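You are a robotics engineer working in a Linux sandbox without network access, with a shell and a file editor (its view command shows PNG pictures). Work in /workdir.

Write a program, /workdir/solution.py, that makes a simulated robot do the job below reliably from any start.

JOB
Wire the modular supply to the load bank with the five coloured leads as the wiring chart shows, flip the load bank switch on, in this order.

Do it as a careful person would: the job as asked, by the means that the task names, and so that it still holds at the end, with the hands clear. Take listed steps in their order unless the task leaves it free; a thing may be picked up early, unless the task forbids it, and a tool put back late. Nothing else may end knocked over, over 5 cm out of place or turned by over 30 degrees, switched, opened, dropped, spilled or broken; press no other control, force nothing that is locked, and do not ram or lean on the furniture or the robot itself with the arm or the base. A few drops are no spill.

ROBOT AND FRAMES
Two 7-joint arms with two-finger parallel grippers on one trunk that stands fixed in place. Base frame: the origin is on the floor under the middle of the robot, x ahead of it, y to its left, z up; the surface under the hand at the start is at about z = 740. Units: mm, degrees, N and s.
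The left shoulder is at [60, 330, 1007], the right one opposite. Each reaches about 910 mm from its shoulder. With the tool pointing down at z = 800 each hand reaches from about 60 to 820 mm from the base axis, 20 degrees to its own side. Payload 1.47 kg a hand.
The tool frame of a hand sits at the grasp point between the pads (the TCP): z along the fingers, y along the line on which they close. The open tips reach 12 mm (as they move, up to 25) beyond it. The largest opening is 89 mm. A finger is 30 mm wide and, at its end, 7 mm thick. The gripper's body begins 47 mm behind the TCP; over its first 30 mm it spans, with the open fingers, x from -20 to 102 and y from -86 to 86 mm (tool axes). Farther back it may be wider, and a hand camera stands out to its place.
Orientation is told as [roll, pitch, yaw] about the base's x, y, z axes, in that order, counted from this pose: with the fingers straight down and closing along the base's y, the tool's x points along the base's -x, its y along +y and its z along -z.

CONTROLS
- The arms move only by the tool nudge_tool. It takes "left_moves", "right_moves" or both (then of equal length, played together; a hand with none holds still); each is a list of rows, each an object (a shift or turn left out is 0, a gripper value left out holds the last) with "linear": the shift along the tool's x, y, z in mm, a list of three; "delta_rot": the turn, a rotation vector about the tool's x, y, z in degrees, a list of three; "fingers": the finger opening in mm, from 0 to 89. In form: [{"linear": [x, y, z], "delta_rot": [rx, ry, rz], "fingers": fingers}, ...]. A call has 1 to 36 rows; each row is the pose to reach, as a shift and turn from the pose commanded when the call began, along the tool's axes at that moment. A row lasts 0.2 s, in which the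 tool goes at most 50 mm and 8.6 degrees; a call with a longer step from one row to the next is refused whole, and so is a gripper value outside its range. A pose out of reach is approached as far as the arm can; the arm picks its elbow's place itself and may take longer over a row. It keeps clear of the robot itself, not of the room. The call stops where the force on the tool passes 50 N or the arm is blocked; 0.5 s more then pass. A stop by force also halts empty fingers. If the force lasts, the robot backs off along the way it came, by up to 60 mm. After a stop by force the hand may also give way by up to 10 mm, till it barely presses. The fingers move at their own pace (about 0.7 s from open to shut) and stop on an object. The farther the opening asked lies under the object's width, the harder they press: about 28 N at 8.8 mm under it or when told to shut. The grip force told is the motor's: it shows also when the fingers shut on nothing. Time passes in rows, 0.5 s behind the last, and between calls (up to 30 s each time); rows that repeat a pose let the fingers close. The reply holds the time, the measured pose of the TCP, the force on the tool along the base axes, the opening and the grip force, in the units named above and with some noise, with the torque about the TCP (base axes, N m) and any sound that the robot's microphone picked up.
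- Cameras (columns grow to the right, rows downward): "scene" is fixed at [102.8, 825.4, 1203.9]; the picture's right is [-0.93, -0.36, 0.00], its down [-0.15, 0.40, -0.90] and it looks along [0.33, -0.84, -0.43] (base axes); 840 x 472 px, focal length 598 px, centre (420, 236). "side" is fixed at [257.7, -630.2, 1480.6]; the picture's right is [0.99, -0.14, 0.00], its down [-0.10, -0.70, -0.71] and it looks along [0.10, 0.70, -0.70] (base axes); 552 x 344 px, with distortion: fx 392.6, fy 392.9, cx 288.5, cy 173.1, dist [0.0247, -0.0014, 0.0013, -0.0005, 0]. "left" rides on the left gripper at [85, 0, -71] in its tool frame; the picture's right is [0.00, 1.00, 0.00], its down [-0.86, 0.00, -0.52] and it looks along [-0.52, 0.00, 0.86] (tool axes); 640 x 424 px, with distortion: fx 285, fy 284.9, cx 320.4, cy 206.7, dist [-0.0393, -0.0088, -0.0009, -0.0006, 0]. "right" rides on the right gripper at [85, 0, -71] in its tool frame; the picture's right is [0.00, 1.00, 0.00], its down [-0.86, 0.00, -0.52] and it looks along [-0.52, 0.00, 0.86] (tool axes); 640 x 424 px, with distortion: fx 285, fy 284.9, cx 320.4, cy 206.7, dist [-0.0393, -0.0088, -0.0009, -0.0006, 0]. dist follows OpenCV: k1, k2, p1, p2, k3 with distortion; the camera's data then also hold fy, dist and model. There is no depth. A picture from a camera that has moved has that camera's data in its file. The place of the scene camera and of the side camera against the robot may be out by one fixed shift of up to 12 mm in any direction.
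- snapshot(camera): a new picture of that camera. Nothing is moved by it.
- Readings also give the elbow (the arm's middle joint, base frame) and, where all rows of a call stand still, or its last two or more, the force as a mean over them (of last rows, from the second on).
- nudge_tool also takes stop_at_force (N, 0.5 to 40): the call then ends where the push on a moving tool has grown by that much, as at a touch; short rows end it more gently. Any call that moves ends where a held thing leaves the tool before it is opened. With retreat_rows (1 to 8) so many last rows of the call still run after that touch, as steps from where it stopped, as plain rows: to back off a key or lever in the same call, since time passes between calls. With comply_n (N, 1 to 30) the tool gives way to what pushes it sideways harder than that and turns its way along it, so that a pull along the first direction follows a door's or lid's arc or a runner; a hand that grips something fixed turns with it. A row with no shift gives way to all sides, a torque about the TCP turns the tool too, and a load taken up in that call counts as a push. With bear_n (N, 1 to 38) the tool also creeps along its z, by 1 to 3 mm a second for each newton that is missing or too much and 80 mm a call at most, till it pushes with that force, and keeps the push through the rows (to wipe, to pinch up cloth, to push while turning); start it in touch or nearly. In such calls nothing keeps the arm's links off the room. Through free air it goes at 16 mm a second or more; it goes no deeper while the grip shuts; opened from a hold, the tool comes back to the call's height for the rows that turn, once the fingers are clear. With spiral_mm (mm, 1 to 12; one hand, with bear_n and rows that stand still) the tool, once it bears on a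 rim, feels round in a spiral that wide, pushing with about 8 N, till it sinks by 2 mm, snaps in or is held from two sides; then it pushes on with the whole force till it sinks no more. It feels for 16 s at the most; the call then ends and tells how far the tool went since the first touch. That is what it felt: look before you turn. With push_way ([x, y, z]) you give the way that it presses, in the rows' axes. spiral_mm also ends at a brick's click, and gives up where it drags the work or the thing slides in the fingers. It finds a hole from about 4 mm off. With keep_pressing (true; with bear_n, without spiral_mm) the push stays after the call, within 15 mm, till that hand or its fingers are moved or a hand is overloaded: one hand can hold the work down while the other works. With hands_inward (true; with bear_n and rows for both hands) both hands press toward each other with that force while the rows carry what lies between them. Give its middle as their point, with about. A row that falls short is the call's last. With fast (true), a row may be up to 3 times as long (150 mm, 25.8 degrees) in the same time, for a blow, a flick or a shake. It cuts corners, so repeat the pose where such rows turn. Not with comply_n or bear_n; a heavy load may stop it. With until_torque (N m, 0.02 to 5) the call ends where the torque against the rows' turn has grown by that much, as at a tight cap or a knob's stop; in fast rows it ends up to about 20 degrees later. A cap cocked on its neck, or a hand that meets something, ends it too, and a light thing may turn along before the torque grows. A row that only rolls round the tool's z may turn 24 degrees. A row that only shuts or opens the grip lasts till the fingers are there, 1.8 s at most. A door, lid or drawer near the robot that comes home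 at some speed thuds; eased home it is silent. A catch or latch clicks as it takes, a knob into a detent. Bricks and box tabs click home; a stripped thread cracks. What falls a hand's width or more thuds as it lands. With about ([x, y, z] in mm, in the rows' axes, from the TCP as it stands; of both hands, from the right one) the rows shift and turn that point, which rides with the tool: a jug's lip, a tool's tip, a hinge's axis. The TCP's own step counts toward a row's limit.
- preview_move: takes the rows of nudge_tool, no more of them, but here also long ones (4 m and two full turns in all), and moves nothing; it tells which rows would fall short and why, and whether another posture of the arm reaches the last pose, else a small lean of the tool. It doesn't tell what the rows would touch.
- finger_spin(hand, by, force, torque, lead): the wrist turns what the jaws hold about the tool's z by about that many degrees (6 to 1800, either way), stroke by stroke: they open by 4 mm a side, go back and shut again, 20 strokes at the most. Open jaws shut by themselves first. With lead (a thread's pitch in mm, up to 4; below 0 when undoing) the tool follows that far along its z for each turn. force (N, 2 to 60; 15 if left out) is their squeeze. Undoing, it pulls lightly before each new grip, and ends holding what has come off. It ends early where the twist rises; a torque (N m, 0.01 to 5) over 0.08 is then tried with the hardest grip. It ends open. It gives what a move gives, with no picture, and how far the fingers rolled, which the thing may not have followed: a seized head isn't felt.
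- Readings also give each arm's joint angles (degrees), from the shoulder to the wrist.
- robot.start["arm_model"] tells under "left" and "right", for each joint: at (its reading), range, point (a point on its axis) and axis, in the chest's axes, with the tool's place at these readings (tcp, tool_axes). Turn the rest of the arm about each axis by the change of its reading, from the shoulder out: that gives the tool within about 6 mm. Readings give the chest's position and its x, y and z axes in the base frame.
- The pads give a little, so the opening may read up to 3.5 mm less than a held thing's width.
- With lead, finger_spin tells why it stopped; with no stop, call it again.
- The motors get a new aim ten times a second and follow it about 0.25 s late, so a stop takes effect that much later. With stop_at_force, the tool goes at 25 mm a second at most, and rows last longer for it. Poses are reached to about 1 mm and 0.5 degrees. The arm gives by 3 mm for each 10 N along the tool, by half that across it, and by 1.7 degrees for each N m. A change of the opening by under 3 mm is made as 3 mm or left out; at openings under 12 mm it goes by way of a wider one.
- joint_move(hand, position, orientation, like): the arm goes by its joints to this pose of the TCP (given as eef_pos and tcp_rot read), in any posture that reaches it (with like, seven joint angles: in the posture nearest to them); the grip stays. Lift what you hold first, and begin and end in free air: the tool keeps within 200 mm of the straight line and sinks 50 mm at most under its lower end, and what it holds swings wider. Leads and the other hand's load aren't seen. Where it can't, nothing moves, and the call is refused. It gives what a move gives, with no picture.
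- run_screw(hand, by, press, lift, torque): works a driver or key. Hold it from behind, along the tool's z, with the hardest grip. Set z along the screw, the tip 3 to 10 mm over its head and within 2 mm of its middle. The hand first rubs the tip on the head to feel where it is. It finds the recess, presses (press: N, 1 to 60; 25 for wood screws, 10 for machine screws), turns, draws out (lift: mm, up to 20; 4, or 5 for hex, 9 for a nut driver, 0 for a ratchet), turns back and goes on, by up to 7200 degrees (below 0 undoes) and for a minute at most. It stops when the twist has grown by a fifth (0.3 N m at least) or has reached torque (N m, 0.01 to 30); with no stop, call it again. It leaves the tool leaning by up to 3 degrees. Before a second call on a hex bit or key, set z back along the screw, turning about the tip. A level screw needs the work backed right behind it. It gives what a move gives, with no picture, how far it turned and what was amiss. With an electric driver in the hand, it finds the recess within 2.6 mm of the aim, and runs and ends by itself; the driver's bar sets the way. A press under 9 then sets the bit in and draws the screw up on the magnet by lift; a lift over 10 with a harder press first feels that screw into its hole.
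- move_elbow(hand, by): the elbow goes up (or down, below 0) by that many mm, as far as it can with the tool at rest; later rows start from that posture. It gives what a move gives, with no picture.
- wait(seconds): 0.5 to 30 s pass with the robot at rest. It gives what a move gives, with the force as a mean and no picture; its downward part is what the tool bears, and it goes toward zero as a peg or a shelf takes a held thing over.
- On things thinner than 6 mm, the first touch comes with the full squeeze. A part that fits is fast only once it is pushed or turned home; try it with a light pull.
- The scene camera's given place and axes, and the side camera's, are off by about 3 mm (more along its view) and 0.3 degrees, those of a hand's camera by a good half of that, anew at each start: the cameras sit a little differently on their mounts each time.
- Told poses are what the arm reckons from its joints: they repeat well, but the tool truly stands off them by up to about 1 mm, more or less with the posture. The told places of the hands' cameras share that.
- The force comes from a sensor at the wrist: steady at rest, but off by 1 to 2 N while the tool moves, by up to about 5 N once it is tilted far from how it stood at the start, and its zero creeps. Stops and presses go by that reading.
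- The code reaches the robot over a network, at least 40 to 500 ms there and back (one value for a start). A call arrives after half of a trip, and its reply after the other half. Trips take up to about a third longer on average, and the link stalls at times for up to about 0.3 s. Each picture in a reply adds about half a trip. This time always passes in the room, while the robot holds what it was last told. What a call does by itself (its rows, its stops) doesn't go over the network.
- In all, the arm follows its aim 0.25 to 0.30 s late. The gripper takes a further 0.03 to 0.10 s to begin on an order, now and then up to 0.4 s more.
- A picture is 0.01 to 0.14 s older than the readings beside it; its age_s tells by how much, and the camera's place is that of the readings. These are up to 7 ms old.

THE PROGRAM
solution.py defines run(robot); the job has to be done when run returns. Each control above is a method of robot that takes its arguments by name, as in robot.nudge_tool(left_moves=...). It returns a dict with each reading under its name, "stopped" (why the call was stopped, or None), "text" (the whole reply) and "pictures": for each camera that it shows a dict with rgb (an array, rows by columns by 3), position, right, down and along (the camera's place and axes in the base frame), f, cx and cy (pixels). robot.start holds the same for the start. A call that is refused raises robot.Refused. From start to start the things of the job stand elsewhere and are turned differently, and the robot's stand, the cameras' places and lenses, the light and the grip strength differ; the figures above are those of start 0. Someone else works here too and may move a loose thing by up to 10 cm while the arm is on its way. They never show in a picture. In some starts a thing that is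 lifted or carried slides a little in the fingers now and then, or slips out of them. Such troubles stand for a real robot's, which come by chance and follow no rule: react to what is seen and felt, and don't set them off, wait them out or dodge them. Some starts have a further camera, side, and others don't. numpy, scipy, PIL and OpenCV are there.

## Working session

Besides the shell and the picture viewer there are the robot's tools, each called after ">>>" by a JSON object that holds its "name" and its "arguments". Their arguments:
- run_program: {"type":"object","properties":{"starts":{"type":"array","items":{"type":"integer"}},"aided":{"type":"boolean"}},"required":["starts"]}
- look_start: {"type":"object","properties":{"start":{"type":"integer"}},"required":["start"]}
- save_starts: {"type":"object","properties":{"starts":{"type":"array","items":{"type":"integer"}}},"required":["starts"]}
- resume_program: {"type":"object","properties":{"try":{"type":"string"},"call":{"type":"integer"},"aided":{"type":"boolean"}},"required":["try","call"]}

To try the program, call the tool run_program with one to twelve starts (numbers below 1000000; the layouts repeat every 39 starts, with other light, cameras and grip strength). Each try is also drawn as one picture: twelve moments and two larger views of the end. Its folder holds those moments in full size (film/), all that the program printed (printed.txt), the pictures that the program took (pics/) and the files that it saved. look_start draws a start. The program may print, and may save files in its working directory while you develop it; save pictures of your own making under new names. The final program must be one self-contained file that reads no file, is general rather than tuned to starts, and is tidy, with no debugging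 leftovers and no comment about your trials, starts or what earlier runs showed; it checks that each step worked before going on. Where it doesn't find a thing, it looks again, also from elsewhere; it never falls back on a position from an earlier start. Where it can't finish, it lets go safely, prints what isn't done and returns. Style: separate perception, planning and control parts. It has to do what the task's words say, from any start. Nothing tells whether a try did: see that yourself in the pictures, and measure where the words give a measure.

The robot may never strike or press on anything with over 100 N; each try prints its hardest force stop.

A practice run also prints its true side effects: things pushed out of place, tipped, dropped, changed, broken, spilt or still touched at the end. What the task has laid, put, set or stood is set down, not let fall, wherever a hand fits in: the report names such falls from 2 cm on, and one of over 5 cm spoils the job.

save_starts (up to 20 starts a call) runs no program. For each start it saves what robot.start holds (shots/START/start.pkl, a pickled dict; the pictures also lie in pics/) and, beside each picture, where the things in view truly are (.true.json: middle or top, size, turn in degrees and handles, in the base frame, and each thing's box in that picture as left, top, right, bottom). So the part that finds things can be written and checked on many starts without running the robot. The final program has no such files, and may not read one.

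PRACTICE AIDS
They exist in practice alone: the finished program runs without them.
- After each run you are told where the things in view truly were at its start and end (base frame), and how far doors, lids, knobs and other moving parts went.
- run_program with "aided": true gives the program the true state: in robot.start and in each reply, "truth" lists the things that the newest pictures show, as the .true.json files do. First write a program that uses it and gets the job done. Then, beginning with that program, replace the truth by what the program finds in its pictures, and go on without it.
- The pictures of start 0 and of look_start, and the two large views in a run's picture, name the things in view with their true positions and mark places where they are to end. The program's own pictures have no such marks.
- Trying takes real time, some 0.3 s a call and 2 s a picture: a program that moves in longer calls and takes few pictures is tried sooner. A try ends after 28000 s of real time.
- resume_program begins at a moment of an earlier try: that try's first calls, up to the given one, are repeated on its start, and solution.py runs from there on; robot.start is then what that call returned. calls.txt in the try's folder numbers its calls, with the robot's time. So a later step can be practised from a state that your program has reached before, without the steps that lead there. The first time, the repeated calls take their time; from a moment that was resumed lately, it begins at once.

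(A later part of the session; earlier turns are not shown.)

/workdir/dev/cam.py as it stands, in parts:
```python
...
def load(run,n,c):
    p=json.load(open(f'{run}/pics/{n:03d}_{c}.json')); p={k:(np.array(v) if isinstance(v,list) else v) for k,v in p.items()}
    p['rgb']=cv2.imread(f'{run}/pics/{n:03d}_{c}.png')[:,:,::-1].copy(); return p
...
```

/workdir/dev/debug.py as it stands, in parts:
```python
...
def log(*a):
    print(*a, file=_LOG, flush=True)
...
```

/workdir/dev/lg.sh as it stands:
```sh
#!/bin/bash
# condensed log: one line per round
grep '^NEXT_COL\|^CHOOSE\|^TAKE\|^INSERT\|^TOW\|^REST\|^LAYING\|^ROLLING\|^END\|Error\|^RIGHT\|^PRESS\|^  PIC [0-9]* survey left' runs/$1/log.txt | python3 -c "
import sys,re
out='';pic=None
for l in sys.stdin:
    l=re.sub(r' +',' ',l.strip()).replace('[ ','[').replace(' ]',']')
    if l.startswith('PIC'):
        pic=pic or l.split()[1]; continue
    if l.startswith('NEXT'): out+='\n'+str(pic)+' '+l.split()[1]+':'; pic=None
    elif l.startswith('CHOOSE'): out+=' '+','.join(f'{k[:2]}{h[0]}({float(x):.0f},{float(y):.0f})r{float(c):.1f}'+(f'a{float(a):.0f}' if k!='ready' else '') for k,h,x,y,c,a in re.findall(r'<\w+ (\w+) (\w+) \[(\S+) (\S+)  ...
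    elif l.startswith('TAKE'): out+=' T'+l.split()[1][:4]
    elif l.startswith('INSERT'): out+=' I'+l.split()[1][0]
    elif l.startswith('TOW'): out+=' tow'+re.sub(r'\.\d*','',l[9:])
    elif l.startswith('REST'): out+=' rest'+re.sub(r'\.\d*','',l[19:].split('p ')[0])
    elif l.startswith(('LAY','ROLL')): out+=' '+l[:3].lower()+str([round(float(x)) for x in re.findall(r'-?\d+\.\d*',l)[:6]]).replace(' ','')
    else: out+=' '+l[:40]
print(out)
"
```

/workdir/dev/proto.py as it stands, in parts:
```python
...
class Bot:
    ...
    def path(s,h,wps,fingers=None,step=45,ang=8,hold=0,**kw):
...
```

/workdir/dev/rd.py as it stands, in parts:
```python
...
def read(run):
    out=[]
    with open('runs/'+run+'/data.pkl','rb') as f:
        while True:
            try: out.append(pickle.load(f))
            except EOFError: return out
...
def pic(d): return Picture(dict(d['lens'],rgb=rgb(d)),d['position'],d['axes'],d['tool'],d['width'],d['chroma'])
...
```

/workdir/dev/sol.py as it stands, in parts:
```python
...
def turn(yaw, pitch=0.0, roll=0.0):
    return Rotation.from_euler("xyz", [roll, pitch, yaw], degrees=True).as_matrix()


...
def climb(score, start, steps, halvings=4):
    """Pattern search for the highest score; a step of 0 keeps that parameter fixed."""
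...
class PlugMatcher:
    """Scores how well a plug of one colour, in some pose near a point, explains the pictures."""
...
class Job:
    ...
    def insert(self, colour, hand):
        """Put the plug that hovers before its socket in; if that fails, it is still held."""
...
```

```bash
cd /workdir && dev/lg.sh 019_start1007 | cut -c1-180; grep -n "pop\|thud\|passed\|50 N\|blocked" runs/019_start10*/log.txt | cut -c1-250
```

```text
11 red: rel(-84,177)r0.4,rer(-65,-270)r0.0 T16.8 T17.2 IT IT
23 yellow: bol(-55,125)r0.0a18,rer(-165,-299)r0.0 T18.0 lay[-75,138,31,-18,0,20]
30 yellow: bol(-58,146)r0.0a7,rer(-159,-279)r0.0 T18.0 lay[-58,119,32,-10,0,20]
37 yellow: bol(-48,129)r0.0a7,rer(-159,-283)r0.0 T18.0 lay[-63,132,32,-10,0,20]
44 yellow: bol(-56,136)r0.0a7,rer(-159,-284)r0.0 T18.0 lay[-57,139,32,-10,0,20]
51 yellow: bol(-54,141)r0.0a7,rer(-158,-277)r0.0 T17.2 IT
61 blue: rel(-152,341)r0.0,cor(-54,-24)r0.0a64 tow [-52 96 0] T4.40
68 blue: rel(-176,422)r0.0,rer(-87,-1)r0.0 T16.8 T17.2 IT IT
80 yellow: col(-60,140)r0.1a32 tow [-17 -169 0] TNone
86 yellow: col(-164,31)r0.0a184 tow [-34 -166 0] T4.00
92 white: rel(-156,275)r0.0,rer(-184,-175)r0.1 T17.2 T17.2 IT IT
104 orange: rel(-226,215)r0.0,rer(-252,-235)r0.0 T17.2 T17.2 IT IT
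116 yellow: rel(-119,38)r3.6 TNone
122 yellow: rel(-118,38)r3.5 TNone
128 yellow: bol(-115,24)r3.4a18 TNone
134 yellow: bol(-120,40)r3.4a7 TNone
140 yellow: bol(-113,23)r3.5a18 TNone
146 yellow: bol(-118,38)r2.8a7 TNone
152 yellow: col(-159,-21)r1.7a56 tow [-18 -78 0] T3.60
158 yellow: rel(-120,-32)r0.6 T18.8 lay[-75,-3,32,0,0,43]
164 yellow: rel(-76,-3)r0.0 T19.6 lay[-93,0,32,0,0,20]
170 yellow: rel(-91,1)r0.0 T18.4 lay[-62,1,32,0,0,28]
176 yellow: rel(-62,2)r0.0 TNone
182 yellow: bol(-66,-13)r0.1a18 TNone
188 yellow: rel(-61,1)r0.0 T19.2 lay[-76,-29,32,0,0,29]
194 yellow: rel(-74,-26)r0.0 TNone
200 yellow: bol(-87,-22)r0.1a18 T17.6 lay[-104,-23,31,-18,0,27]
206 yellow: rel(-88,-25)r0.0 T19.6 lay[-58,-23,32,0,0,20]
212 yellow: rel(-58,-22)r0.0 T19.6 lay[-58,-53,32,0,0,20]
218 yellow: rel(-54,-45)r0.1 TNone
224 yellow: bol(-43,-39)r0.1a-4 TNone
230 yellow: bol(-66,-37)r0.1a18 TNone
236 yellow: cor(-184,-109)r1.9a24 tow [-24 -43 0] TNone
242 yellow: bol(-109,-6)r0.0a-16 T18.0 lay[-200,23,32,0,0,52]
248 yellow: rel(-142,-11)r0.5 T17.2 IT END 1046.3 real 1656.0272681713104 cpu 4
runs/019_start1007/log.txt:1155:    mv 944.8 survey left [-45. 200. 275.   0.  12.   0.] err [-3.   6.6 -1.6  0.1 -0.8 -0.2] F [-0.4 -0.3 -0.2] w 88.8 g 0.0 J4 116.1 J7 -161.1 E [  84.  376. 1300.]  stopped in row 6 (right hand): the force on the too
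runs/019_start1007/log.txt:1156:    mv 944.8 survey right [ -45. -200.  275.    0.   12.    0.] err [-12.3  24.5 -30.8   3.2  -1.    0.8] F [  1.9   9.9 -12.9] w 76.8 g 0.1 J4 116.8 J7 -156.9 E [  98. -329. 1302.]  stopped in row 6 (right hand): the 
```

```bash
cd /workdir && sed -n 1136,1162p runs/019_start1007/log.txt | cut -c1-220; python3 dev/rd.py 019_start1007 240,241,242,243 2 1
```

```text
POSTURE 920 left [  56.6  -26.1  -35.4  127.6   -9.8   85.2 -152.7] [35.8, 422.2, 1288.9] -> [  56.6  -26.1  -35.4  127.6   -9.8   85.2 -152.7] [-119.   200.7  275.3    0.1   11.8    0. ]
POSTURE 920 right [  68.2  -20.1  -37.   123.6   -5.5   82.8 -145.3] [65.9, -399.2, 1297.0] -> [  68.2  -20.1  -37.   123.6   -5.5   82.8 -145.3] [-120.5 -200.   275.2    0.    11.8    0.4]
NEXT_COLOUR yellow set() y:[-204.  -98.]?
    mv 926.4 choose_grasps left [-253.3  -73.6  135.     0.     0.   153.7] err [-0.1  0.2 -0.5 -0.2  0.  -0.2] F [-0.6 -0.1  0.1] w 25.6 g 0.0 J4 138.7 J7 35.8 E [  62.  300. 1303.]  
    mv 926.4 choose_grasps right [-110. -330.  240.    0.    0.    0.] err [-0.5  0.4 -0.1 -0.2  0.   0.5] F [ 0.3  0.2 -0.1] w 25.6 g 0.1 J4 141.4 J7 -149.6 E [  -3. -479. 1257.]  
  PIC 240 choose_grasps left
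PLUG_IN_VIEW [None, .] 
CHOOSE_GRASPS [<yellow cord right [-184.  -109.4   25.     0.     0.   -11. ] risk 1.87 cost 3.72 along 24.0>] 
    mv 932.6 rearrange left [-110.  330.  240.    0.    0.    0.] err [-0.   0.3  0.3  0.   0.   0. ] F [-0.6 -0.4 -0.3] w 25.6 g 0.1 J4 140.9 J7 -159.8 E [ -33.  481. 1246.]  
TOW_SHIFT [-24.8 -43.4   0. ] 
    mv 935.1 take right [-184.  -109.4   80.     0.     0.   -11. ] err [-3.2 -0.4  0.1  0.  -0.1  0.7] F [ 0.3 -0.1  0.3] w 17.6 g 0.0 J4 151.7 J7 -118.3 E [  85. -327. 1304.]  
  PIC 241 take right
CORD_IN_VIEW [[-175.3 -111.2], -89.16] 
CORRECT True None 
    mv 936.6 take right [-175.4 -109.3   65.     0.     0.   -26. ] err [ 0.9 -0.2  0.1 -0.1  0.3 -0.1] F [ 0.3 -0.1  0.1] w 17.6 g 0.1 J4 150.3 J7 -107.3 E [  93. -305. 1302.]  
    mv 939.3 close_on right [-175.4 -109.3   22.5    0.     0.   -26. ] err [0.7 0.8 7.4 0.  0.3 0. ] F [ 1.2 -0.2  1.5] w 17.6 g 0.0 J4 150.9 J7 -112.2 E [ 104. -269. 1295.]  stopped in row 1 (right hand): the force on 
    mv 940.5 grip right [-174.6 -108.5   29.9    0.     0.3  -26. ] err [-0.2  0.   0.   0.   0.   0. ] F [ 1.3 -0.2  1.5] w 17.6 g 0.5 J4 150.9 J7 -112.2 E [ 104. -269. 1295.]  
    mv 942.0 rise right [-174.5 -108.5  135.     0.     0.   -26. ] err [-0.8 -0.4 -1.3 -0.1 -0.4  0. ] F [ 1.2  0.  -1.1] w 17.6 g 0.0 J4 146.7 J7 -102.1 E [  71. -357. 1303.]  
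TAKE None <yellow cord right [-175.4 -109.3   25.     0.     0.   -26. ] risk 1.87 cost 3.72 along 24.0>
    mv 944.8 survey left [-45. 200. 275.   0.  12.   0.] err [-3.   6.6 -1.6  0.1 -0.8 -0.2] F [-0.4 -0.3 -0.2] w 88.8 g 0.0 J4 116.1 J7 -161.1 E [  84.  376. 1300.]  stopped in row 6 (right hand): the force on the tool 
    mv 944.8 survey right [ -45. -200.  275.    0.   12.    0.] err [-12.3  24.5 -30.8   3.2  -1.    0.8] F [  1.9   9.9 -12.9] w 76.8 g 0.1 J4 116.8 J7 -156.9 E [  98. -329. 1302.]  stopped in row 6 (right hand): the fo
    mv 945.6 survey left [-48.  206.6 303.4   0.1  11.2  -0.2] err [-0.5 -0.6  0.3 -0.1 -0.1  0. ] F [-0.5  0.  -0.4] w 88.8 g 0.0 J4 111.6 J7 -160.7 E [  82.  377. 1300.]  
    mv 946.6 survey right [ -57.3 -175.5  274.2    3.2   11.     0.8] err [ 2.3 -2.1  3.4 -1.   0.1 -0.4] F [ 0.3 -0.4 -0.1] w 79.2 g 0.0 J4 111.4 J7 -155.7 E [  97. -329. 1302.]  
    mv 947.6 survey left [-45. 200. 275.   0.  12.   0.] err [-0.1 -0.2  0.1  0.2  0.1  0.4] F [-0.9 -0.1 -0.2] w 88.8 g 0.0 J4 114.2 J7 -161.7 E [  89.  364. 1301.]  
    mv 947.6 survey right [ -45. -200.  275.    0.   12.    0.] err [ 1.8 -1.7  3.4 -1.2  0.2 -0.2] F [ 0.6  0.  -0.3] w 88.8 g 0.1 J4 108.4 J7 -158.0 E [ 104. -318. 1301.]  
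  PIC 242 survey left
  PIC 243 survey right
```

View /workdir/v/a.png

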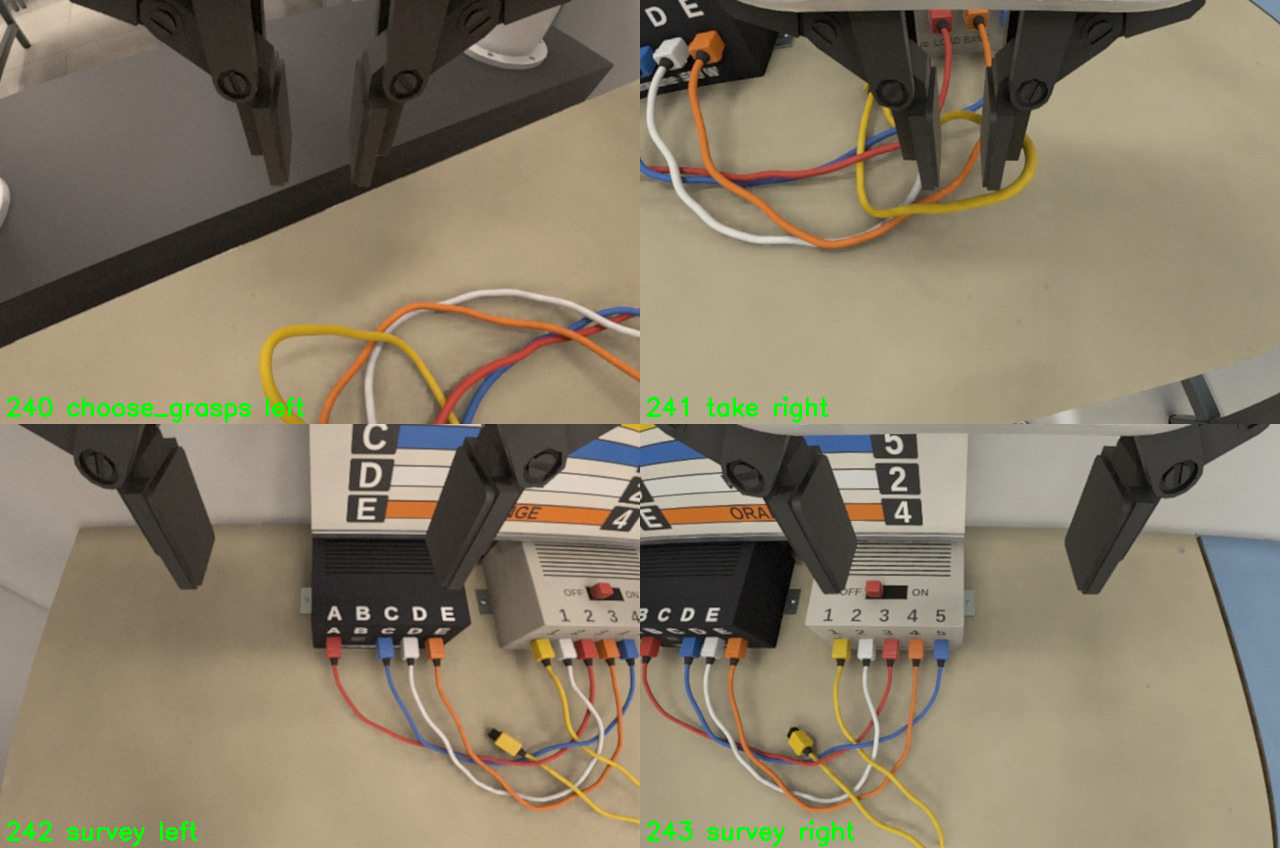

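```bash
cd /workdir && awk '/PIC 23 /,/PIC 58 /' runs/019_start1007/log.txt | grep "PLUG_IN_VIEW\|LAYING\|PIC.*choose_grasps left" | grep -v "\[-1[56]" | cut -c1-170; echo; awk '/PIC 158 /,/PIC 236 /' runs/019_start1007/log.txt | grep "CORRECT\|LAYING\|PIC.*take\|^TAKE\|close_on\|grip left" | sed 's/err.*F /F /; s/J4.*E \[.*\]//' | cut -c1-150 | head -60; python3 dev/rd.py 019_start1007 34,41,163,169,175,181,193,211,217 3 0.7
```

```text
  PIC 27 choose_grasps left
PLUG_IN_VIEW [<plug [-39.4 137.1   7. ] h 63.0 p 0.0 s 1.03>, .] 
LAYING_POSE [-74.7 138.3  31.3 -18.    0.   20. ] 
  PIC 34 choose_grasps left
PLUG_IN_VIEW [<plug [-49.4 147.6   7. ] h 44.5 p 0.0 s 1.03>, .] 
LAYING_POSE [-58.  119.   31.6 -10.    0.   20. ] 
  PIC 41 choose_grasps left
PLUG_IN_VIEW [<plug [-40.  129.8   7. ] h 35.0 p 0.0 s 1.06>, .] 
LAYING_POSE [-63.3 131.5  31.6 -10.    0.   20. ] 
  PIC 48 choose_grasps left
PLUG_IN_VIEW [<plug [-47.8 137.4   7. ] h 39.0 p 0.0 s 1.04>, .] 
LAYING_POSE [-57.  138.8  31.6 -10.    0.   20. ] 
  PIC 55 choose_grasps left
PLUG_IN_VIEW [<plug [-46.2 142.1   7. ] h 37.5 p 0.0 s 1.05>, .] 

  PIC 163 take left
CORRECT True <plug [-115.1  -28.4   10.2] h 42.8 p 0.0 s 0.83> 
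    mv 654.2 close_on left [-120.3  -33.1   35.2    0.     0.    42.8] F [-0.7 -1.   2.2] w 26.4 g 0.0   
    mv 656.7 grip left [-119.8  -32.6   34.5    0.     0.    42.8] F [-0.5  0.6  1.4] w 18.8 g 28.0   
TAKE 18.80 <yellow ready left [-120.3  -33.1   35.2    0.     0.    42.8] risk 0.57 cost 0.57 along 7.0>
LAYING_POSE [-74.8  -2.6  32.    0.    0.   42.8] 
    mv 664.4 grip left [-74.9  -2.4  33.9  -0.1  -0.1  42.8] F [-0.6  0.1  0.4] w 26.4 g 0.1   
  PIC 169 take left
CORRECT True <plug [-71.1   1.6  10. ] h 43.5 p 0.0 s 0.95> 
    mv 680.0 close_on left [-76.2  -3.2  35.    0.    0.   43.5] F [-0.5 -0.2  0.1] w 26.0 g 0.1   
    mv 682.5 grip left [-76.4  -2.7  35.3   0.    0.   43.5] F [-0.7 -0.1  0.1] w 19.6 g 27.6   
TAKE 19.60 <yellow ready left [-76.2  -3.2  35.    0.    0.   43.5] risk 0.01 cost 0.01 along 7.0>
LAYING_POSE [-92.9  -0.3  32.    0.    0.   20. ] 
    mv 688.8 grip left [-93.4  -0.5  34.5   0.    0.   19.8] F [-0.4 -0.1  0.2] w 26.0 g 0.1   
  PIC 175 take left
CORRECT True <plug [-85.2   4.1   9.5] h 27.5 p -0.0 s 0.98> 
    mv 701.6 close_on left [-91.5   0.9  34.5   0.    0.   27.5] F [-0.5  0.1  0.3] w 25.6 g 0.0   
    mv 704.1 grip left [-91.8   1.3  34.3   0.    0.   27.5] F [-0.6  0.   0.2] w 18.4 g 27.6   
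TAKE 18.40 <yellow ready left [-91.5   0.9  34.5   0.    0.   27.5] risk 0.03 cost 0.03 along 7.0>
LAYING_POSE [-61.8   1.3  32.    0.    0.   27.5] 
    mv 711.2 grip left [-61.5   1.8  34.7   0.    0.   27.7] F [-0.6 -0.1  0.2] w 26.0 g 0.1   
  PIC 181 take left
CORRECT True <plug [-56.1   4.9  11.1] h 29.8 p 0.0 s 0.97> 
    mv 724.1 close_on left [-62.2   1.5  36.1   0.    0.   29.8] F [-0.5 -0.1  0.4] w 25.6 g 0.1   
    mv 725.8 grip left [-62.2   1.5  36.1   0.    0.   29.8] F [-2.   0.6  5.3] w 0.0 g 21.5   
    mv 727.8 grip left [-62.2   1.5  36.1   0.    0.   29.8] F [-0.7 -0.4  2.1] w 26.0 g 0.3   
TAKE None <yellow ready left [-62.2   1.5  36.1   0.    0.   29.8] risk 0.02 cost 0.02 along 7.0>
  PIC 187 take left
CORRECT True <plug [-53.4   2.8   8.9] h 26.5 p 0.0 s 0.97> 
    mv 742.3 close_on left [-66.  -12.4  33.2  18.    0.   26.5] F [-0.5  0.   0.3] w 25.6 g 0.1   
    mv 746.2 grip left [-66.2 -11.7  33.3  18.    0.   26.5] F [-1.  -1.5  8.4] w 0.0 g 22.5   
    mv 748.3 grip left [-66.2 -11.7  33.3  18.    0.   26.5] F [-0.5 -0.1  0.1] w 26.0 g 0.0   
TAKE None <yellow body left [-66.  -12.4  33.2  18.    0.   26.5] risk 0.05 cost 1.54 along 18>
  PIC 193 take left
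CORRECT True <plug [-54.9   4.9   8.6] h 29.0 p 0.0 s 0.97> 
    mv 761.2 close_on left [-61.    1.5  33.6   0.    0.   29. ] F [-0.4  0.   0.2] w 25.6 g 0.1   
    mv 763.7 grip left [-61.3   1.3  34.2   0.    0.   29. ] F [-0.4 -0.1  0. ] w 19.2 g 28.1   
TAKE 19.20 <yellow ready left [-61.    1.5  33.6   0.    0.   29. ] risk 0.03 cost 0.03 along 7.0>
LAYING_POSE [-76.3 -28.7  32.    0.    0.   29. ] 
    mv 770.6 grip left [-76.4 -28.9  33.6  -0.1   0.   28.9] F [-0.6 -0.2  0.2] w 25.6 g 0.0   
  PIC 199 take left
CORRECT True <plug [-68.  -23.2  11.2] h 25.8 p 0.0 s 0.95> 
    mv 784.9 close_on left [-74.3 -26.3  36.2   0.    0.   25.8] F [-0.5 -0.1  0. ] w 25.6 g 0.1   
    mv 789.3 grip left [-74.6 -26.9  37.    0.    0.   25.8] F [ 0.6 -0.6  2.3] w 0.0 g 21.7   
    mv 790.7 grip left [-74.6 -26.9  37.    0.    0.   25.8] F [-0.6 -1.   2.8] w 26.0 g 0.3   
TAKE None <yellow ready left [-74.3 -26.3  36.2   0.    0.   25.8] risk 0.03 cost 0.03 along 7.0>
  PIC 205 take left
CORRECT True <plug [-68.5 -21.8  11.5] h 27.0 p 6.0 s 0.95> 
    mv 806.7 close_on left [-85.8 -21.7  37.6 -18.    6.   27. ] F [-0.5  0.   0.1] w 25.6 g 0.0   
    mv 809.2 grip left [-86.3 -21.6  37.6 -18.    6.   27. ] F [-0.5  0.   0.3] w 17.6 g 28.3   
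TAKE 17.60 <yellow body left [-85.8 -21.7  37.6 -18.    6.   27. ] risk 0.05 cost 1.54 along 18>
LAYING_POSE [-103.7  -22.8   31.3  -18.     0.    27. ] 
    mv 815.5 grip left [-103.   -22.5   35.   -18.1    0.1   27. ] F [-0.5 -0.1  0. ] w 26.0 g 0.0   
  PIC 211 take left
CORRECT True <plug [-81.8 -20.9   9.8] h 28.0 p 0.0 s 0.97> 
    mv 828.8 close_on left [-88.  -24.2  34.8   0.    0.   28. ] F [-0.5 -0.1  0. ] w 26.0 g 0.1   
    mv 831.2 grip left [-87.8 -23.9  34.2   0.    0.   28. ] F [-0.4  0.1  0.3] w 19.6 g 27.9   
TAKE 19.60 <yellow ready left [-88.  -24.2  34.8   0.    0.   28. ] risk 0.02 cost 0.02 along 7.0>
LAYING_POSE [-58.2 -23.   32.    0.    0.   20. ] 
    mv 838.1 grip left [-58.3 -23.4  34.4   0.    0.   20.2] F [-0.5  0.   0.1] w 26.0 g 0.0   
```

View /workdir/v/a.png

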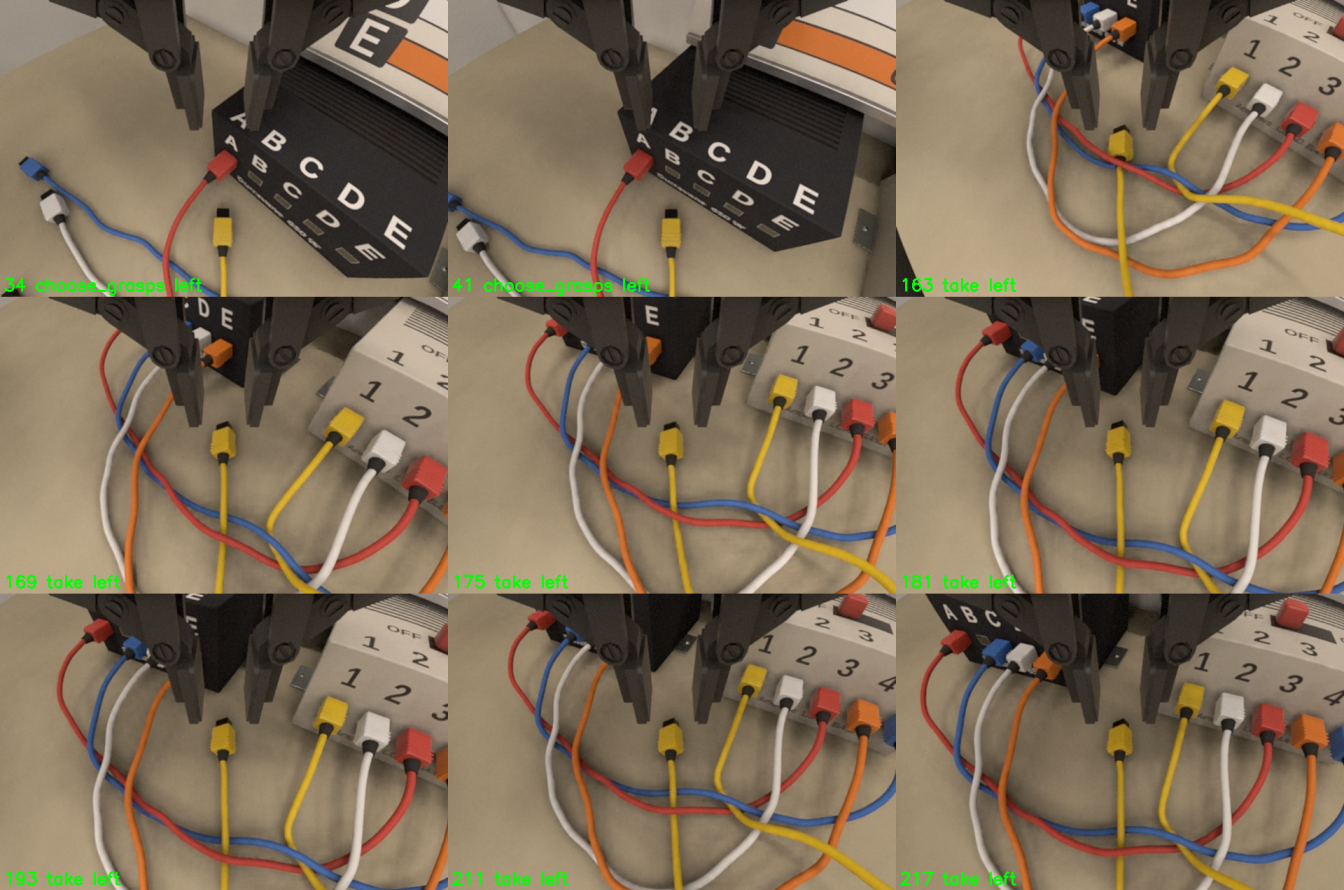

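```bash
cd /workdir && cat dev/takes.py; cat dev/rd.py | head -40; nproc; cat t6.py
```

```text
import sys,re; sys.path.insert(0,'dev')
from rd import *
ims=[]
for run in sys.argv[1:]:
    D=read(run); L=open(f'runs/{run}/log.txt').read().splitlines(); idx=None
    for k,l in enumerate(L):
        m=re.match(r'  PIC (\d+) take',l)
        if m: idx=int(m[1]); err=''
        if 'close_on' in l and 'stopped' in l: err=re.search(r'err \[(.*?)\]',l)[1].split()[2]
        if l.startswith('TAKE None') and idx is not None:
            tool=np.array(list(map(float,re.search(r'\[(.*?)\]',l)[1].split()))); op=18 if ' cord ' in l else 26
            d=D[idx]; p=pic(d); im=rgb(d)[:,:,::-1].copy(); im=(255*(im/255.)**.7).astype(np.uint8); im=cv2.resize(im,None,fx=2,fy=2)
            for s in (1,-1):
                q=np.array([(-15,op/2*s,25),(15,op/2*s,25),(15,(op/2+7)*s,25),(-15,(op/2+7)*s,25)])@tool_axes(tool).T+tool[:3]
                cv2.polylines(im,[np.rint(2*p.project(q)).astype(np.int32)],True,(0,255,0),1)
            u,v=np.rint(2*p.project(tool[:3]+25*tool_axes(tool)[:,2])).astype(int)
            im=cv2.getRectSubPix(im,(360,300),(float(u),float(v)))[::-1,::-1].copy()
            cv2.putText(im,f"{run[9:]}/{idx} {l.split()[2][1:]} dz{err}",(5,290),0,.6,(0,255,0),2); ims.append(im); idx=None
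cv2.imwrite('v/a.png',mont(ims,4,1))
import sys; sys.path.insert(0,'dev')
from off import *
def read(run):
    out=[]
    with open('runs/'+run+'/data.pkl','rb') as f:
        while True:
            try: out.append(pickle.load(f))
            except EOFError: return out
def rgb(d): return cv2.imdecode(d['png'],1)
def pic(d): return Picture(dict(d['lens'],rgb=rgb(d)),d['position'],d['axes'],d['tool'],d['width'],d['chroma'])
def show(d,g=.75): return np.ascontiguousarray((255*(rgb(d)[::-1,::-1,::-1]/255.)**g).astype(np.uint8))
if __name__=='__main__':
    run,sel,cols,scale=sys.argv[1],sys.argv[2].split(','),int(sys.argv[3]),float(sys.argv[4]); D=read(run); ims=[]
    if sel[0]=='maps':
        I=[i for i,d in enumerate(D) if d['tag']=='survey']
        for k in list(range(0,len(I),4))[int(sel[1]) if len(sel)>1 else 0:int(sel[2]) if len(sel)>2 else None]:
            P=[pic(D[i]) for i in I[k:k+4]]
            X=grid(np.arange(45,-330,-1.5),np.arange(480,-480,-1.5),[4]).reshape(250,640,3); im=np.zeros((250,640,3),np.uint8); best=np.full((250,640),1e9)
            for p in P:
                d=np.linalg.norm(X-p.position,axis=-1); ok=(p.labels_at(X)!=HIDDEN)&(d<best); uv=p.project(X).astype(np.float32)
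                w=cv2.remap(p.lens['rgb'],uv[...,0],uv[...,1],cv2.INTER_LINEAR)[:,:,::-1]*(150/np.median(p.grey[:200])); im[ok]=w.clip(0,255)[ok]; best[ok]=d[ok]
            cv2.putText(im,str(I[k]),(5,25),0,.8,(0,255,0),2); ims.append(im)
    for i,d in enumerate(D if sel[0]!='maps' else []):
        if str(i) in sel or d['tag'] in sel or d['tag']+':'+d['cam'] in sel or any('-' in s and int(s.split('-')[0])<=i<=int(s.split('-')[1]) for s in sel):
            im=show(d); cv2.putText(im,f"{i} {d['tag']} {d['cam']}",(5,415),0,.8,(0,255,0),2); ims.append(im)
    cv2.imwrite(sys.argv[5] if len(sys.argv)>5 else 'v/a.png',mont(ims,cols,scale))
2
import sys; sys.path.insert(0,'dev')
from rd import *
import re
W={'red':(0,2),'yellow':(1,0),'blue':(2,4),'white':(3,1),'orange':(4,3)}
def shoulders(run):
    end=[l for l in open(f'runs/{run}/log.txt') if l.startswith('END')][0]
    o=np.array(list(map(float,re.search(r'origin \[(.*?)\]',end)[1].split()))); return np.array([[60,330,1007],[60,-330,1007]])-o
if __name__=='__main__':
  run=sys.argv[1]; D=read(run); I=[i for i,d in enumerate(D) if d['tag']=='survey'][::4]
  for i in (map(int,sys.argv[2].split(',')) if len(sys.argv)>2 else I[:1]):
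    t0=time.time(); m=TableMap([pic(d) for d in D[i:i+4]]); leads={};ends={}; pl=Planner(m,shoulders(run),[])
    T=[t for d in D[i:i+4] for t in d['truth']]
    for c in COLOURS:
        S={h:SOCKETS[h][W[c][k]] for k,h in enumerate(HANDS)}
        seated=[h for h in HANDS if any(c in t['name'] and np.linalg.norm(t['centre']-S[h])<16 for t in T)]
        if len(seated)==2: continue
        A=[S[h] for h in seated]; l=m.lead(c,A)
        if l: leads[c]=l; ends[c]=loose_ends(c,l,[h for h in HANDS if h not in seated],A[0] if A else None)
    loops={c:finished_loop([SOCKETS[h][W[c][k]] for k,h in enumerate(HANDS)]) for c in ends}
    print(run,i,'->',pl.next_colour(ends,loops,m.lies_on(leads),dict.fromkeys(COLOURS,0)),f'{time.time()-t0:.1f}s',m.lies_on(leads))
    for c in ends:
        out=[]
        for e in ends[c]:
            g=pl.best_grasp(e); t1=time.time()
            r=pl.resting_places(e,e.plug)[0][1] if g is not None and g.kind==BODY else None
            out.append(f"{e.place[:2].round()}{'' if e.plug else '?'}{'!' if pl.overhangs(e) else ''} "+('NONE' if g is None else f"{g.kind} r{g.risk:.1f} a{g.along:.0f} l{g.tool[3]:.0f}"+(f" tow{pl.tow_shift(g)}" if g.kind==CORD else '')+(f" rest{r.centre[:2].round()} h{r.heading:.0f} {time.time()-t1:.1f}s" if r else '')))
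        print('    ',c,' | '.join(out))
```

```bash
cd /workdir && cat > t10.py <<'E'
import sys,re,glob; sys.path.insert(0,'dev')
from rd import *
out=[]
for run in sorted(r[5:] for p in ('015','018','019') for r in glob.glob(f'runs/{p}_*')):
    D=read(run); L=open(f'runs/{run}/log.txt').read().splitlines(); first={}; idx=None
    for l in L:
        m=re.match(r'  PIC (\d+) (\w+) (\w+)',l)
        if m and m[2]=='choose_grasps': first[m[3]]=int(m[1])
        if m and m[2]=='take': idx=int(m[1]); hand=m[3]; plug=None
        m=re.match(r'CORRECT True <plug \[(.*?)\] h (\S+) p (\S+)',l)
        if m: plug=(np.array(list(map(float,m[1].split()))),float(m[2]),float(m[3]))
        m=re.match(r'TAKE (\S+) <(\w+) (\w+) \w+ \[(.*?)\]',l)
        if m and m[3]!='cord' and idx is not None and plug is not None and hand in first:
            out.append(dict(run=run,idx=idx,a=D[first[hand]],b=D[idx],plug=plug,colour=m[2],kind=m[3],w=None if m[1]=='None' else float(m[1]),lean=float(m[4].split()[3]))); idx=None
pickle.dump(out,open('/tmp/takes.pkl','wb')); print(len(out))
E
python3 t10.py
cat > t11.py <<'E'
import sys; sys.path.insert(0,'dev')
from rd import *
T=pickle.load(open('/tmp/takes.pkl','rb'))
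P0=PlugMatcher.POINTS.copy()
def fit(t):
    c,h,p=t['plug']; m=PlugMatcher([pic(t['a']),pic(t['b'])],t['colour'],c); res={}
    for roll in (0,-30,30,90):
        m.POINTS=P0@turn(0,0,roll).T
        v,s=climb(m.score,[*c,h,p],[1,1,1,2,0],halvings=2); res[roll]=s
    return res
R=[]
for k,t in enumerate(T):
    odd=t['kind']=='ready' and (t['w'] is None or not 15.6<t['w']<18)
    if odd or (t['kind']=='ready' and k%3==0) or (t['kind']=='body' and (t['w'] or 0)<17.7):
        r=fit(t); R.append((t['run'],t['idx'],t['colour'],t['kind'],t['w'],t['lean'],r))
pickle.dump(R,open('/tmp/rolls.pkl','wb'))
flat=np.array([[r[6][k]-r[6][0] for k in (-30,30,90)] for r in R if r[3]=='ready' and r[4] and 15.6<r[4]<18])
print(len(flat),np.percentile(flat[:,:2].max(1),[0,10,50,90,97,100]).round(3),np.percentile(flat[:,2],[0,10,50,90,97,100]).round(3))
for r in R:
    if not(r[3]=='ready' and r[4] and 15.6<r[4]<18): print(r[:6],[round(float(r[6][k]-r[6][0]),3) for k in (-30,30,90)])
E
time python3 t11.py
```

```text
504
119 [-0.1 -0.1 -0.1 -0.1 -0.1 -0. ] [-0.1 -0.1 -0.1 -0.1 -0.1 -0.1]
('015_start15', 15, 'white', 'body', None, 18.0) [-0.088, -0.078, -0.066]
('015_start16', 22, 'yellow', 'body', 17.2, 0.0) [-0.101, -0.11, -0.108]
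('015_start16', 91, 'orange', 'body', 17.6, 10.0) [-0.104, -0.095, -0.084]
('015_start21', 77, 'yellow', 'ready', None, 0.0) [-0.104, -0.082, 0.041]
('015_start21', 84, 'yellow', 'ready', 14.0, 0.0) [-0.09, -0.069, 0.043]
('015_start21', 91, 'yellow', 'ready', 14.0, 0.0) [-0.132, -0.123, 0.066]
('015_start21', 98, 'yellow', 'ready', 14.0, 0.0) [-0.123, -0.119, 0.049]
('015_start21', 105, 'yellow', 'ready', 14.0, 0.0) [-0.128, -0.126, 0.075]
('015_start21', 112, 'yellow', 'ready', 14.0, 0.0) [-0.138, -0.129, 0.044]
('015_start21', 119, 'yellow', 'ready', 14.0, 0.0) [-0.143, -0.137, 0.038]
('015_start21', 126, 'yellow', 'ready', 14.0, 0.0) [-0.129, -0.12, 0.053]
('015_start21', 133, 'yellow', 'ready', 14.0, 0.0) [-0.138, -0.13, 0.061]
('015_start21', 140, 'yellow', 'ready', 14.0, 0.0) [-0.134, -0.126, 0.053]
('015_start21', 147, 'yellow', 'ready', 14.0, 0.0) [-0.129, -0.134, 0.064]
('015_start21', 154, 'yellow', 'ready', 14.0, 0.0) [-0.129, -0.127, 0.052]
('015_start21', 161, 'yellow', 'ready', 14.0, 0.0) [-0.134, -0.126, 0.05]
('015_start21', 168, 'yellow', 'ready', 14.0, 0.0) [-0.137, -0.13, 0.069]
('015_start21', 175, 'yellow', 'ready', 14.0, 0.0) [-0.132, -0.135, 0.052]
('015_start21', 182, 'yellow', 'ready', 14.0, 0.0) [-0.141, -0.129, 0.052]
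('015_start21', 189, 'yellow', 'ready', 14.0, 0.0) [-0.137, -0.124, 0.047]
('015_start21', 196, 'yellow', 'ready', 14.0, 0.0) [-0.126, -0.123, 0.062]
('015_start21', 203, 'yellow', 'ready', 14.0, 0.0) [-0.128, -0.119, 0.067]
('015_start21', 210, 'yellow', 'ready', 14.0, 0.0) [-0.136, -0.127, 0.049]
('015_start21', 217, 'yellow', 'ready', 14.0, 0.0) [-0.132, -0.128, 0.058]
('015_start21', 224, 'yellow', 'ready', 14.0, 0.0) [-0.129, -0.128, 0.056]
('015_start21', 231, 'yellow', 'ready', 14.0, 0.0) [-0.131, -0.121, 0.057]
('015_start21', 238, 'yellow', 'ready', 14.0, 0.0) [-0.143, -0.131, 0.053]
('015_start21', 245, 'yellow', 'ready', 14.0, 0.0) [-0.138, -0.146, 0.051]
('015_start21', 252, 'yellow', 'ready', 14.0, 0.0) [-0.123, -0.125, 0.061]
('015_start21', 259, 'yellow', 'ready', 14.0, 0.0) [-0.124, -0.111, 0.056]
('015_start21', 266, 'yellow', 'ready', 14.0, 0.0) [-0.125, -0.118, 0.077]
('015_start21', 273, 'yellow', 'ready', 14.0, 0.0) [-0.126, -0.122, 0.065]
('015_start21', 280, 'yellow', 'ready', 14.0, 0.0) [-0.132, -0.127, 0.055]
('015_start21', 287, 'yellow', 'ready', 14.0, 0.0) [-0.125, -0.133, 0.045]
('015_start21', 294, 'yellow', 'ready', 14.0, 0.0) [-0.136, -0.128, 0.068]
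('015_start21', 301, 'yellow', 'ready', 14.0, 0.0) [-0.135, -0.127, 0.053]
('015_start21', 308, 'yellow', 'ready', 14.0, 0.0) [-0.123, -0.124, 0.062]
('015_start21', 315, 'yellow', 'ready', 14.0, 0.0) [-0.135, -0.129, 0.061]
('015_start21', 322, 'yellow', 'ready', 14.0, 0.0) [-0.13, -0.127, 0.065]
('015_start21', 329, 'yellow', 'ready', 14.0, 0.0) [-0.137, -0.122, 0.069]
('015_start21', 336, 'yellow', 'ready', 14.0, 0.0) [-0.138, -0.137, 0.064]
('015_start21', 343, 'yellow', 'ready', 14.0, 0.0) [-0.131, -0.126, 0.05]
('015_start21', 350, 'yellow', 'ready', 14.0, 0.0) [-0.134, -0.135, 0.051]
('015_start21', 357, 'yellow', 'ready', 14.0, 0.0) [-0.139, -0.133, 0.06]
('015_start22', 36, 'red', 'body', 17.6, -10.0) [-0.093, -0.106, -0.069]
('015_start22', 74, 'blue', 'ready', 14.0, 0.0) [-0.128, -0.138, 0.034]
('015_start23', 27, 'white', 'body', 17.0, 0.0) [-0.113, -0.103, -0.119]
('015_start24', 71, 'blue', 'ready', None, 0.0) [-0.107, -0.109, -0.109]
('015_start24', 78, 'blue', 'body', 17.2, 0.0) [-0.101, -0.106, -0.102]
('015_start24', 109, 'white', 'body', 17.6, -10.0) [-0.04, -0.084, -0.065]
('015_start25', 88, 'blue', 'body', None, 0.0) [-0.096, -0.088, -0.076]
('015_start26', 43, 'blue', 'ready', None, 0.0) [-0.098, -0.111, -0.077]
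('018_start21', 46, 'yellow', 'ready', 14.0, 0.0) [-0.115, -0.102, 0.059]
('018_start27', 80, 'blue', 'ready', None, 0.0) [0.062, 0.077, -0.089]
('018_start27', 101, 'blue', 'ready', 18.4, 0.0) [-0.023, -0.013, -0.111]
('018_start30', 37, 'yellow', 'ready', 18.5, 0.0) [-0.016, -0.041, -0.118]
('018_start30', 57, 'blue', 'ready', 18.8, 0.0) [0.007, -0.021, -0.101]
('018_start36', 41, 'red', 'body', None, -18.0) [-0.088, -0.1, -0.066]
('019_start1001', 36, 'red', 'ready', 18.0, 0.0) [-0.047, -0.025, -0.106]
('019_start1001', 79, 'yellow', 'ready', None, 0.0) [-0.087, -0.097, -0.077]
('019_start1001', 100, 'yellow', 'ready', 14.4, 0.0) [-0.098, -0.114, 0.042]
('019_start1003', 88, 'red', 'body', 16.8, 0.0) [-0.074, -0.078, -0.089]
('019_start1004', 24, 'red', 'ready', 18.9, 0.0) [0.048, 0.081, -0.105]
('019_start1005', 39, 'blue', 'ready', 18.9, 0.0) [-0.029, -0.046, -0.089]
('019_start1007', 121, 'yellow', 'ready', None, 0.0) [-0.043, -0.037, -0.079]
('019_start1007', 127, 'yellow', 'ready', None, 0.0) [-0.032, -0.034, -0.081]
('019_start1007', 133, 'yellow', 'body', None, 18.0) [-0.043, -0.043, -0.068]
('019_start1007', 139, 'yellow', 'body', None, -10.0) [-0.039, -0.054, -0.064]
('019_start1007', 145, 'yellow', 'body', None, 18.0) [-0.049, -0.047, -0.065]
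('019_start1007', 151, 'yellow', 'body', None, -10.0) [-0.036, -0.047, -0.066]
('019_start1007', 163, 'yellow', 'ready', 18.8, 0.0) [0.104, 0.076, -0.109]
('019_start1007', 169, 'yellow', 'ready', 19.6, 0.0) [0.094, 0.067, -0.117]
('019_start1007', 175, 'yellow', 'ready', 18.4, 0.0) [0.105, 0.07, -0.099]
('019_start1007', 181, 'yellow', 'ready', None, 0.0) [0.099, 0.064, -0.11]
('019_start1007', 187, 'yellow', 'body', None, 18.0) [0.087, 0.036, -0.09]
('019_start1007', 193, 'yellow', 'ready', 19.2, 0.0) [0.101, 0.078, -0.114]
('019_start1007', 199, 'yellow', 'ready', None, 0.0) [0.108, 0.086, -0.103]
('019_start1007', 205, 'yellow', 'body', 17.6, -18.0) [0.079, 0.035, -0.061]
('019_start1007', 211, 'yellow', 'ready', 19.6, 0.0) [0.109, 0.079, -0.111]
('019_start1007', 217, 'yellow', 'ready', 19.6, 0.0) [0.109, 0.07, -0.117]
('019_start1007', 223, 'yellow', 'ready', None, 0.0) [0.096, 0.081, -0.104]
('019_start1007', 229, 'yellow', 'body', None, -10.0) [0.074, 0.074, -0.093]
('019_start1007', 235, 'yellow', 'body', None, -18.0) [0.044, 0.047, -0.086]
('019_start1009', 76, 'blue', 'ready', None, 0.0) [-0.117, -0.122, -0.111]
('019_start1009', 82, 'blue', 'body', None, -18.0) [-0.065, -0.071, -0.069]
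real	0m21.259s
user	0m19.798s
sys	0m1.651s
```

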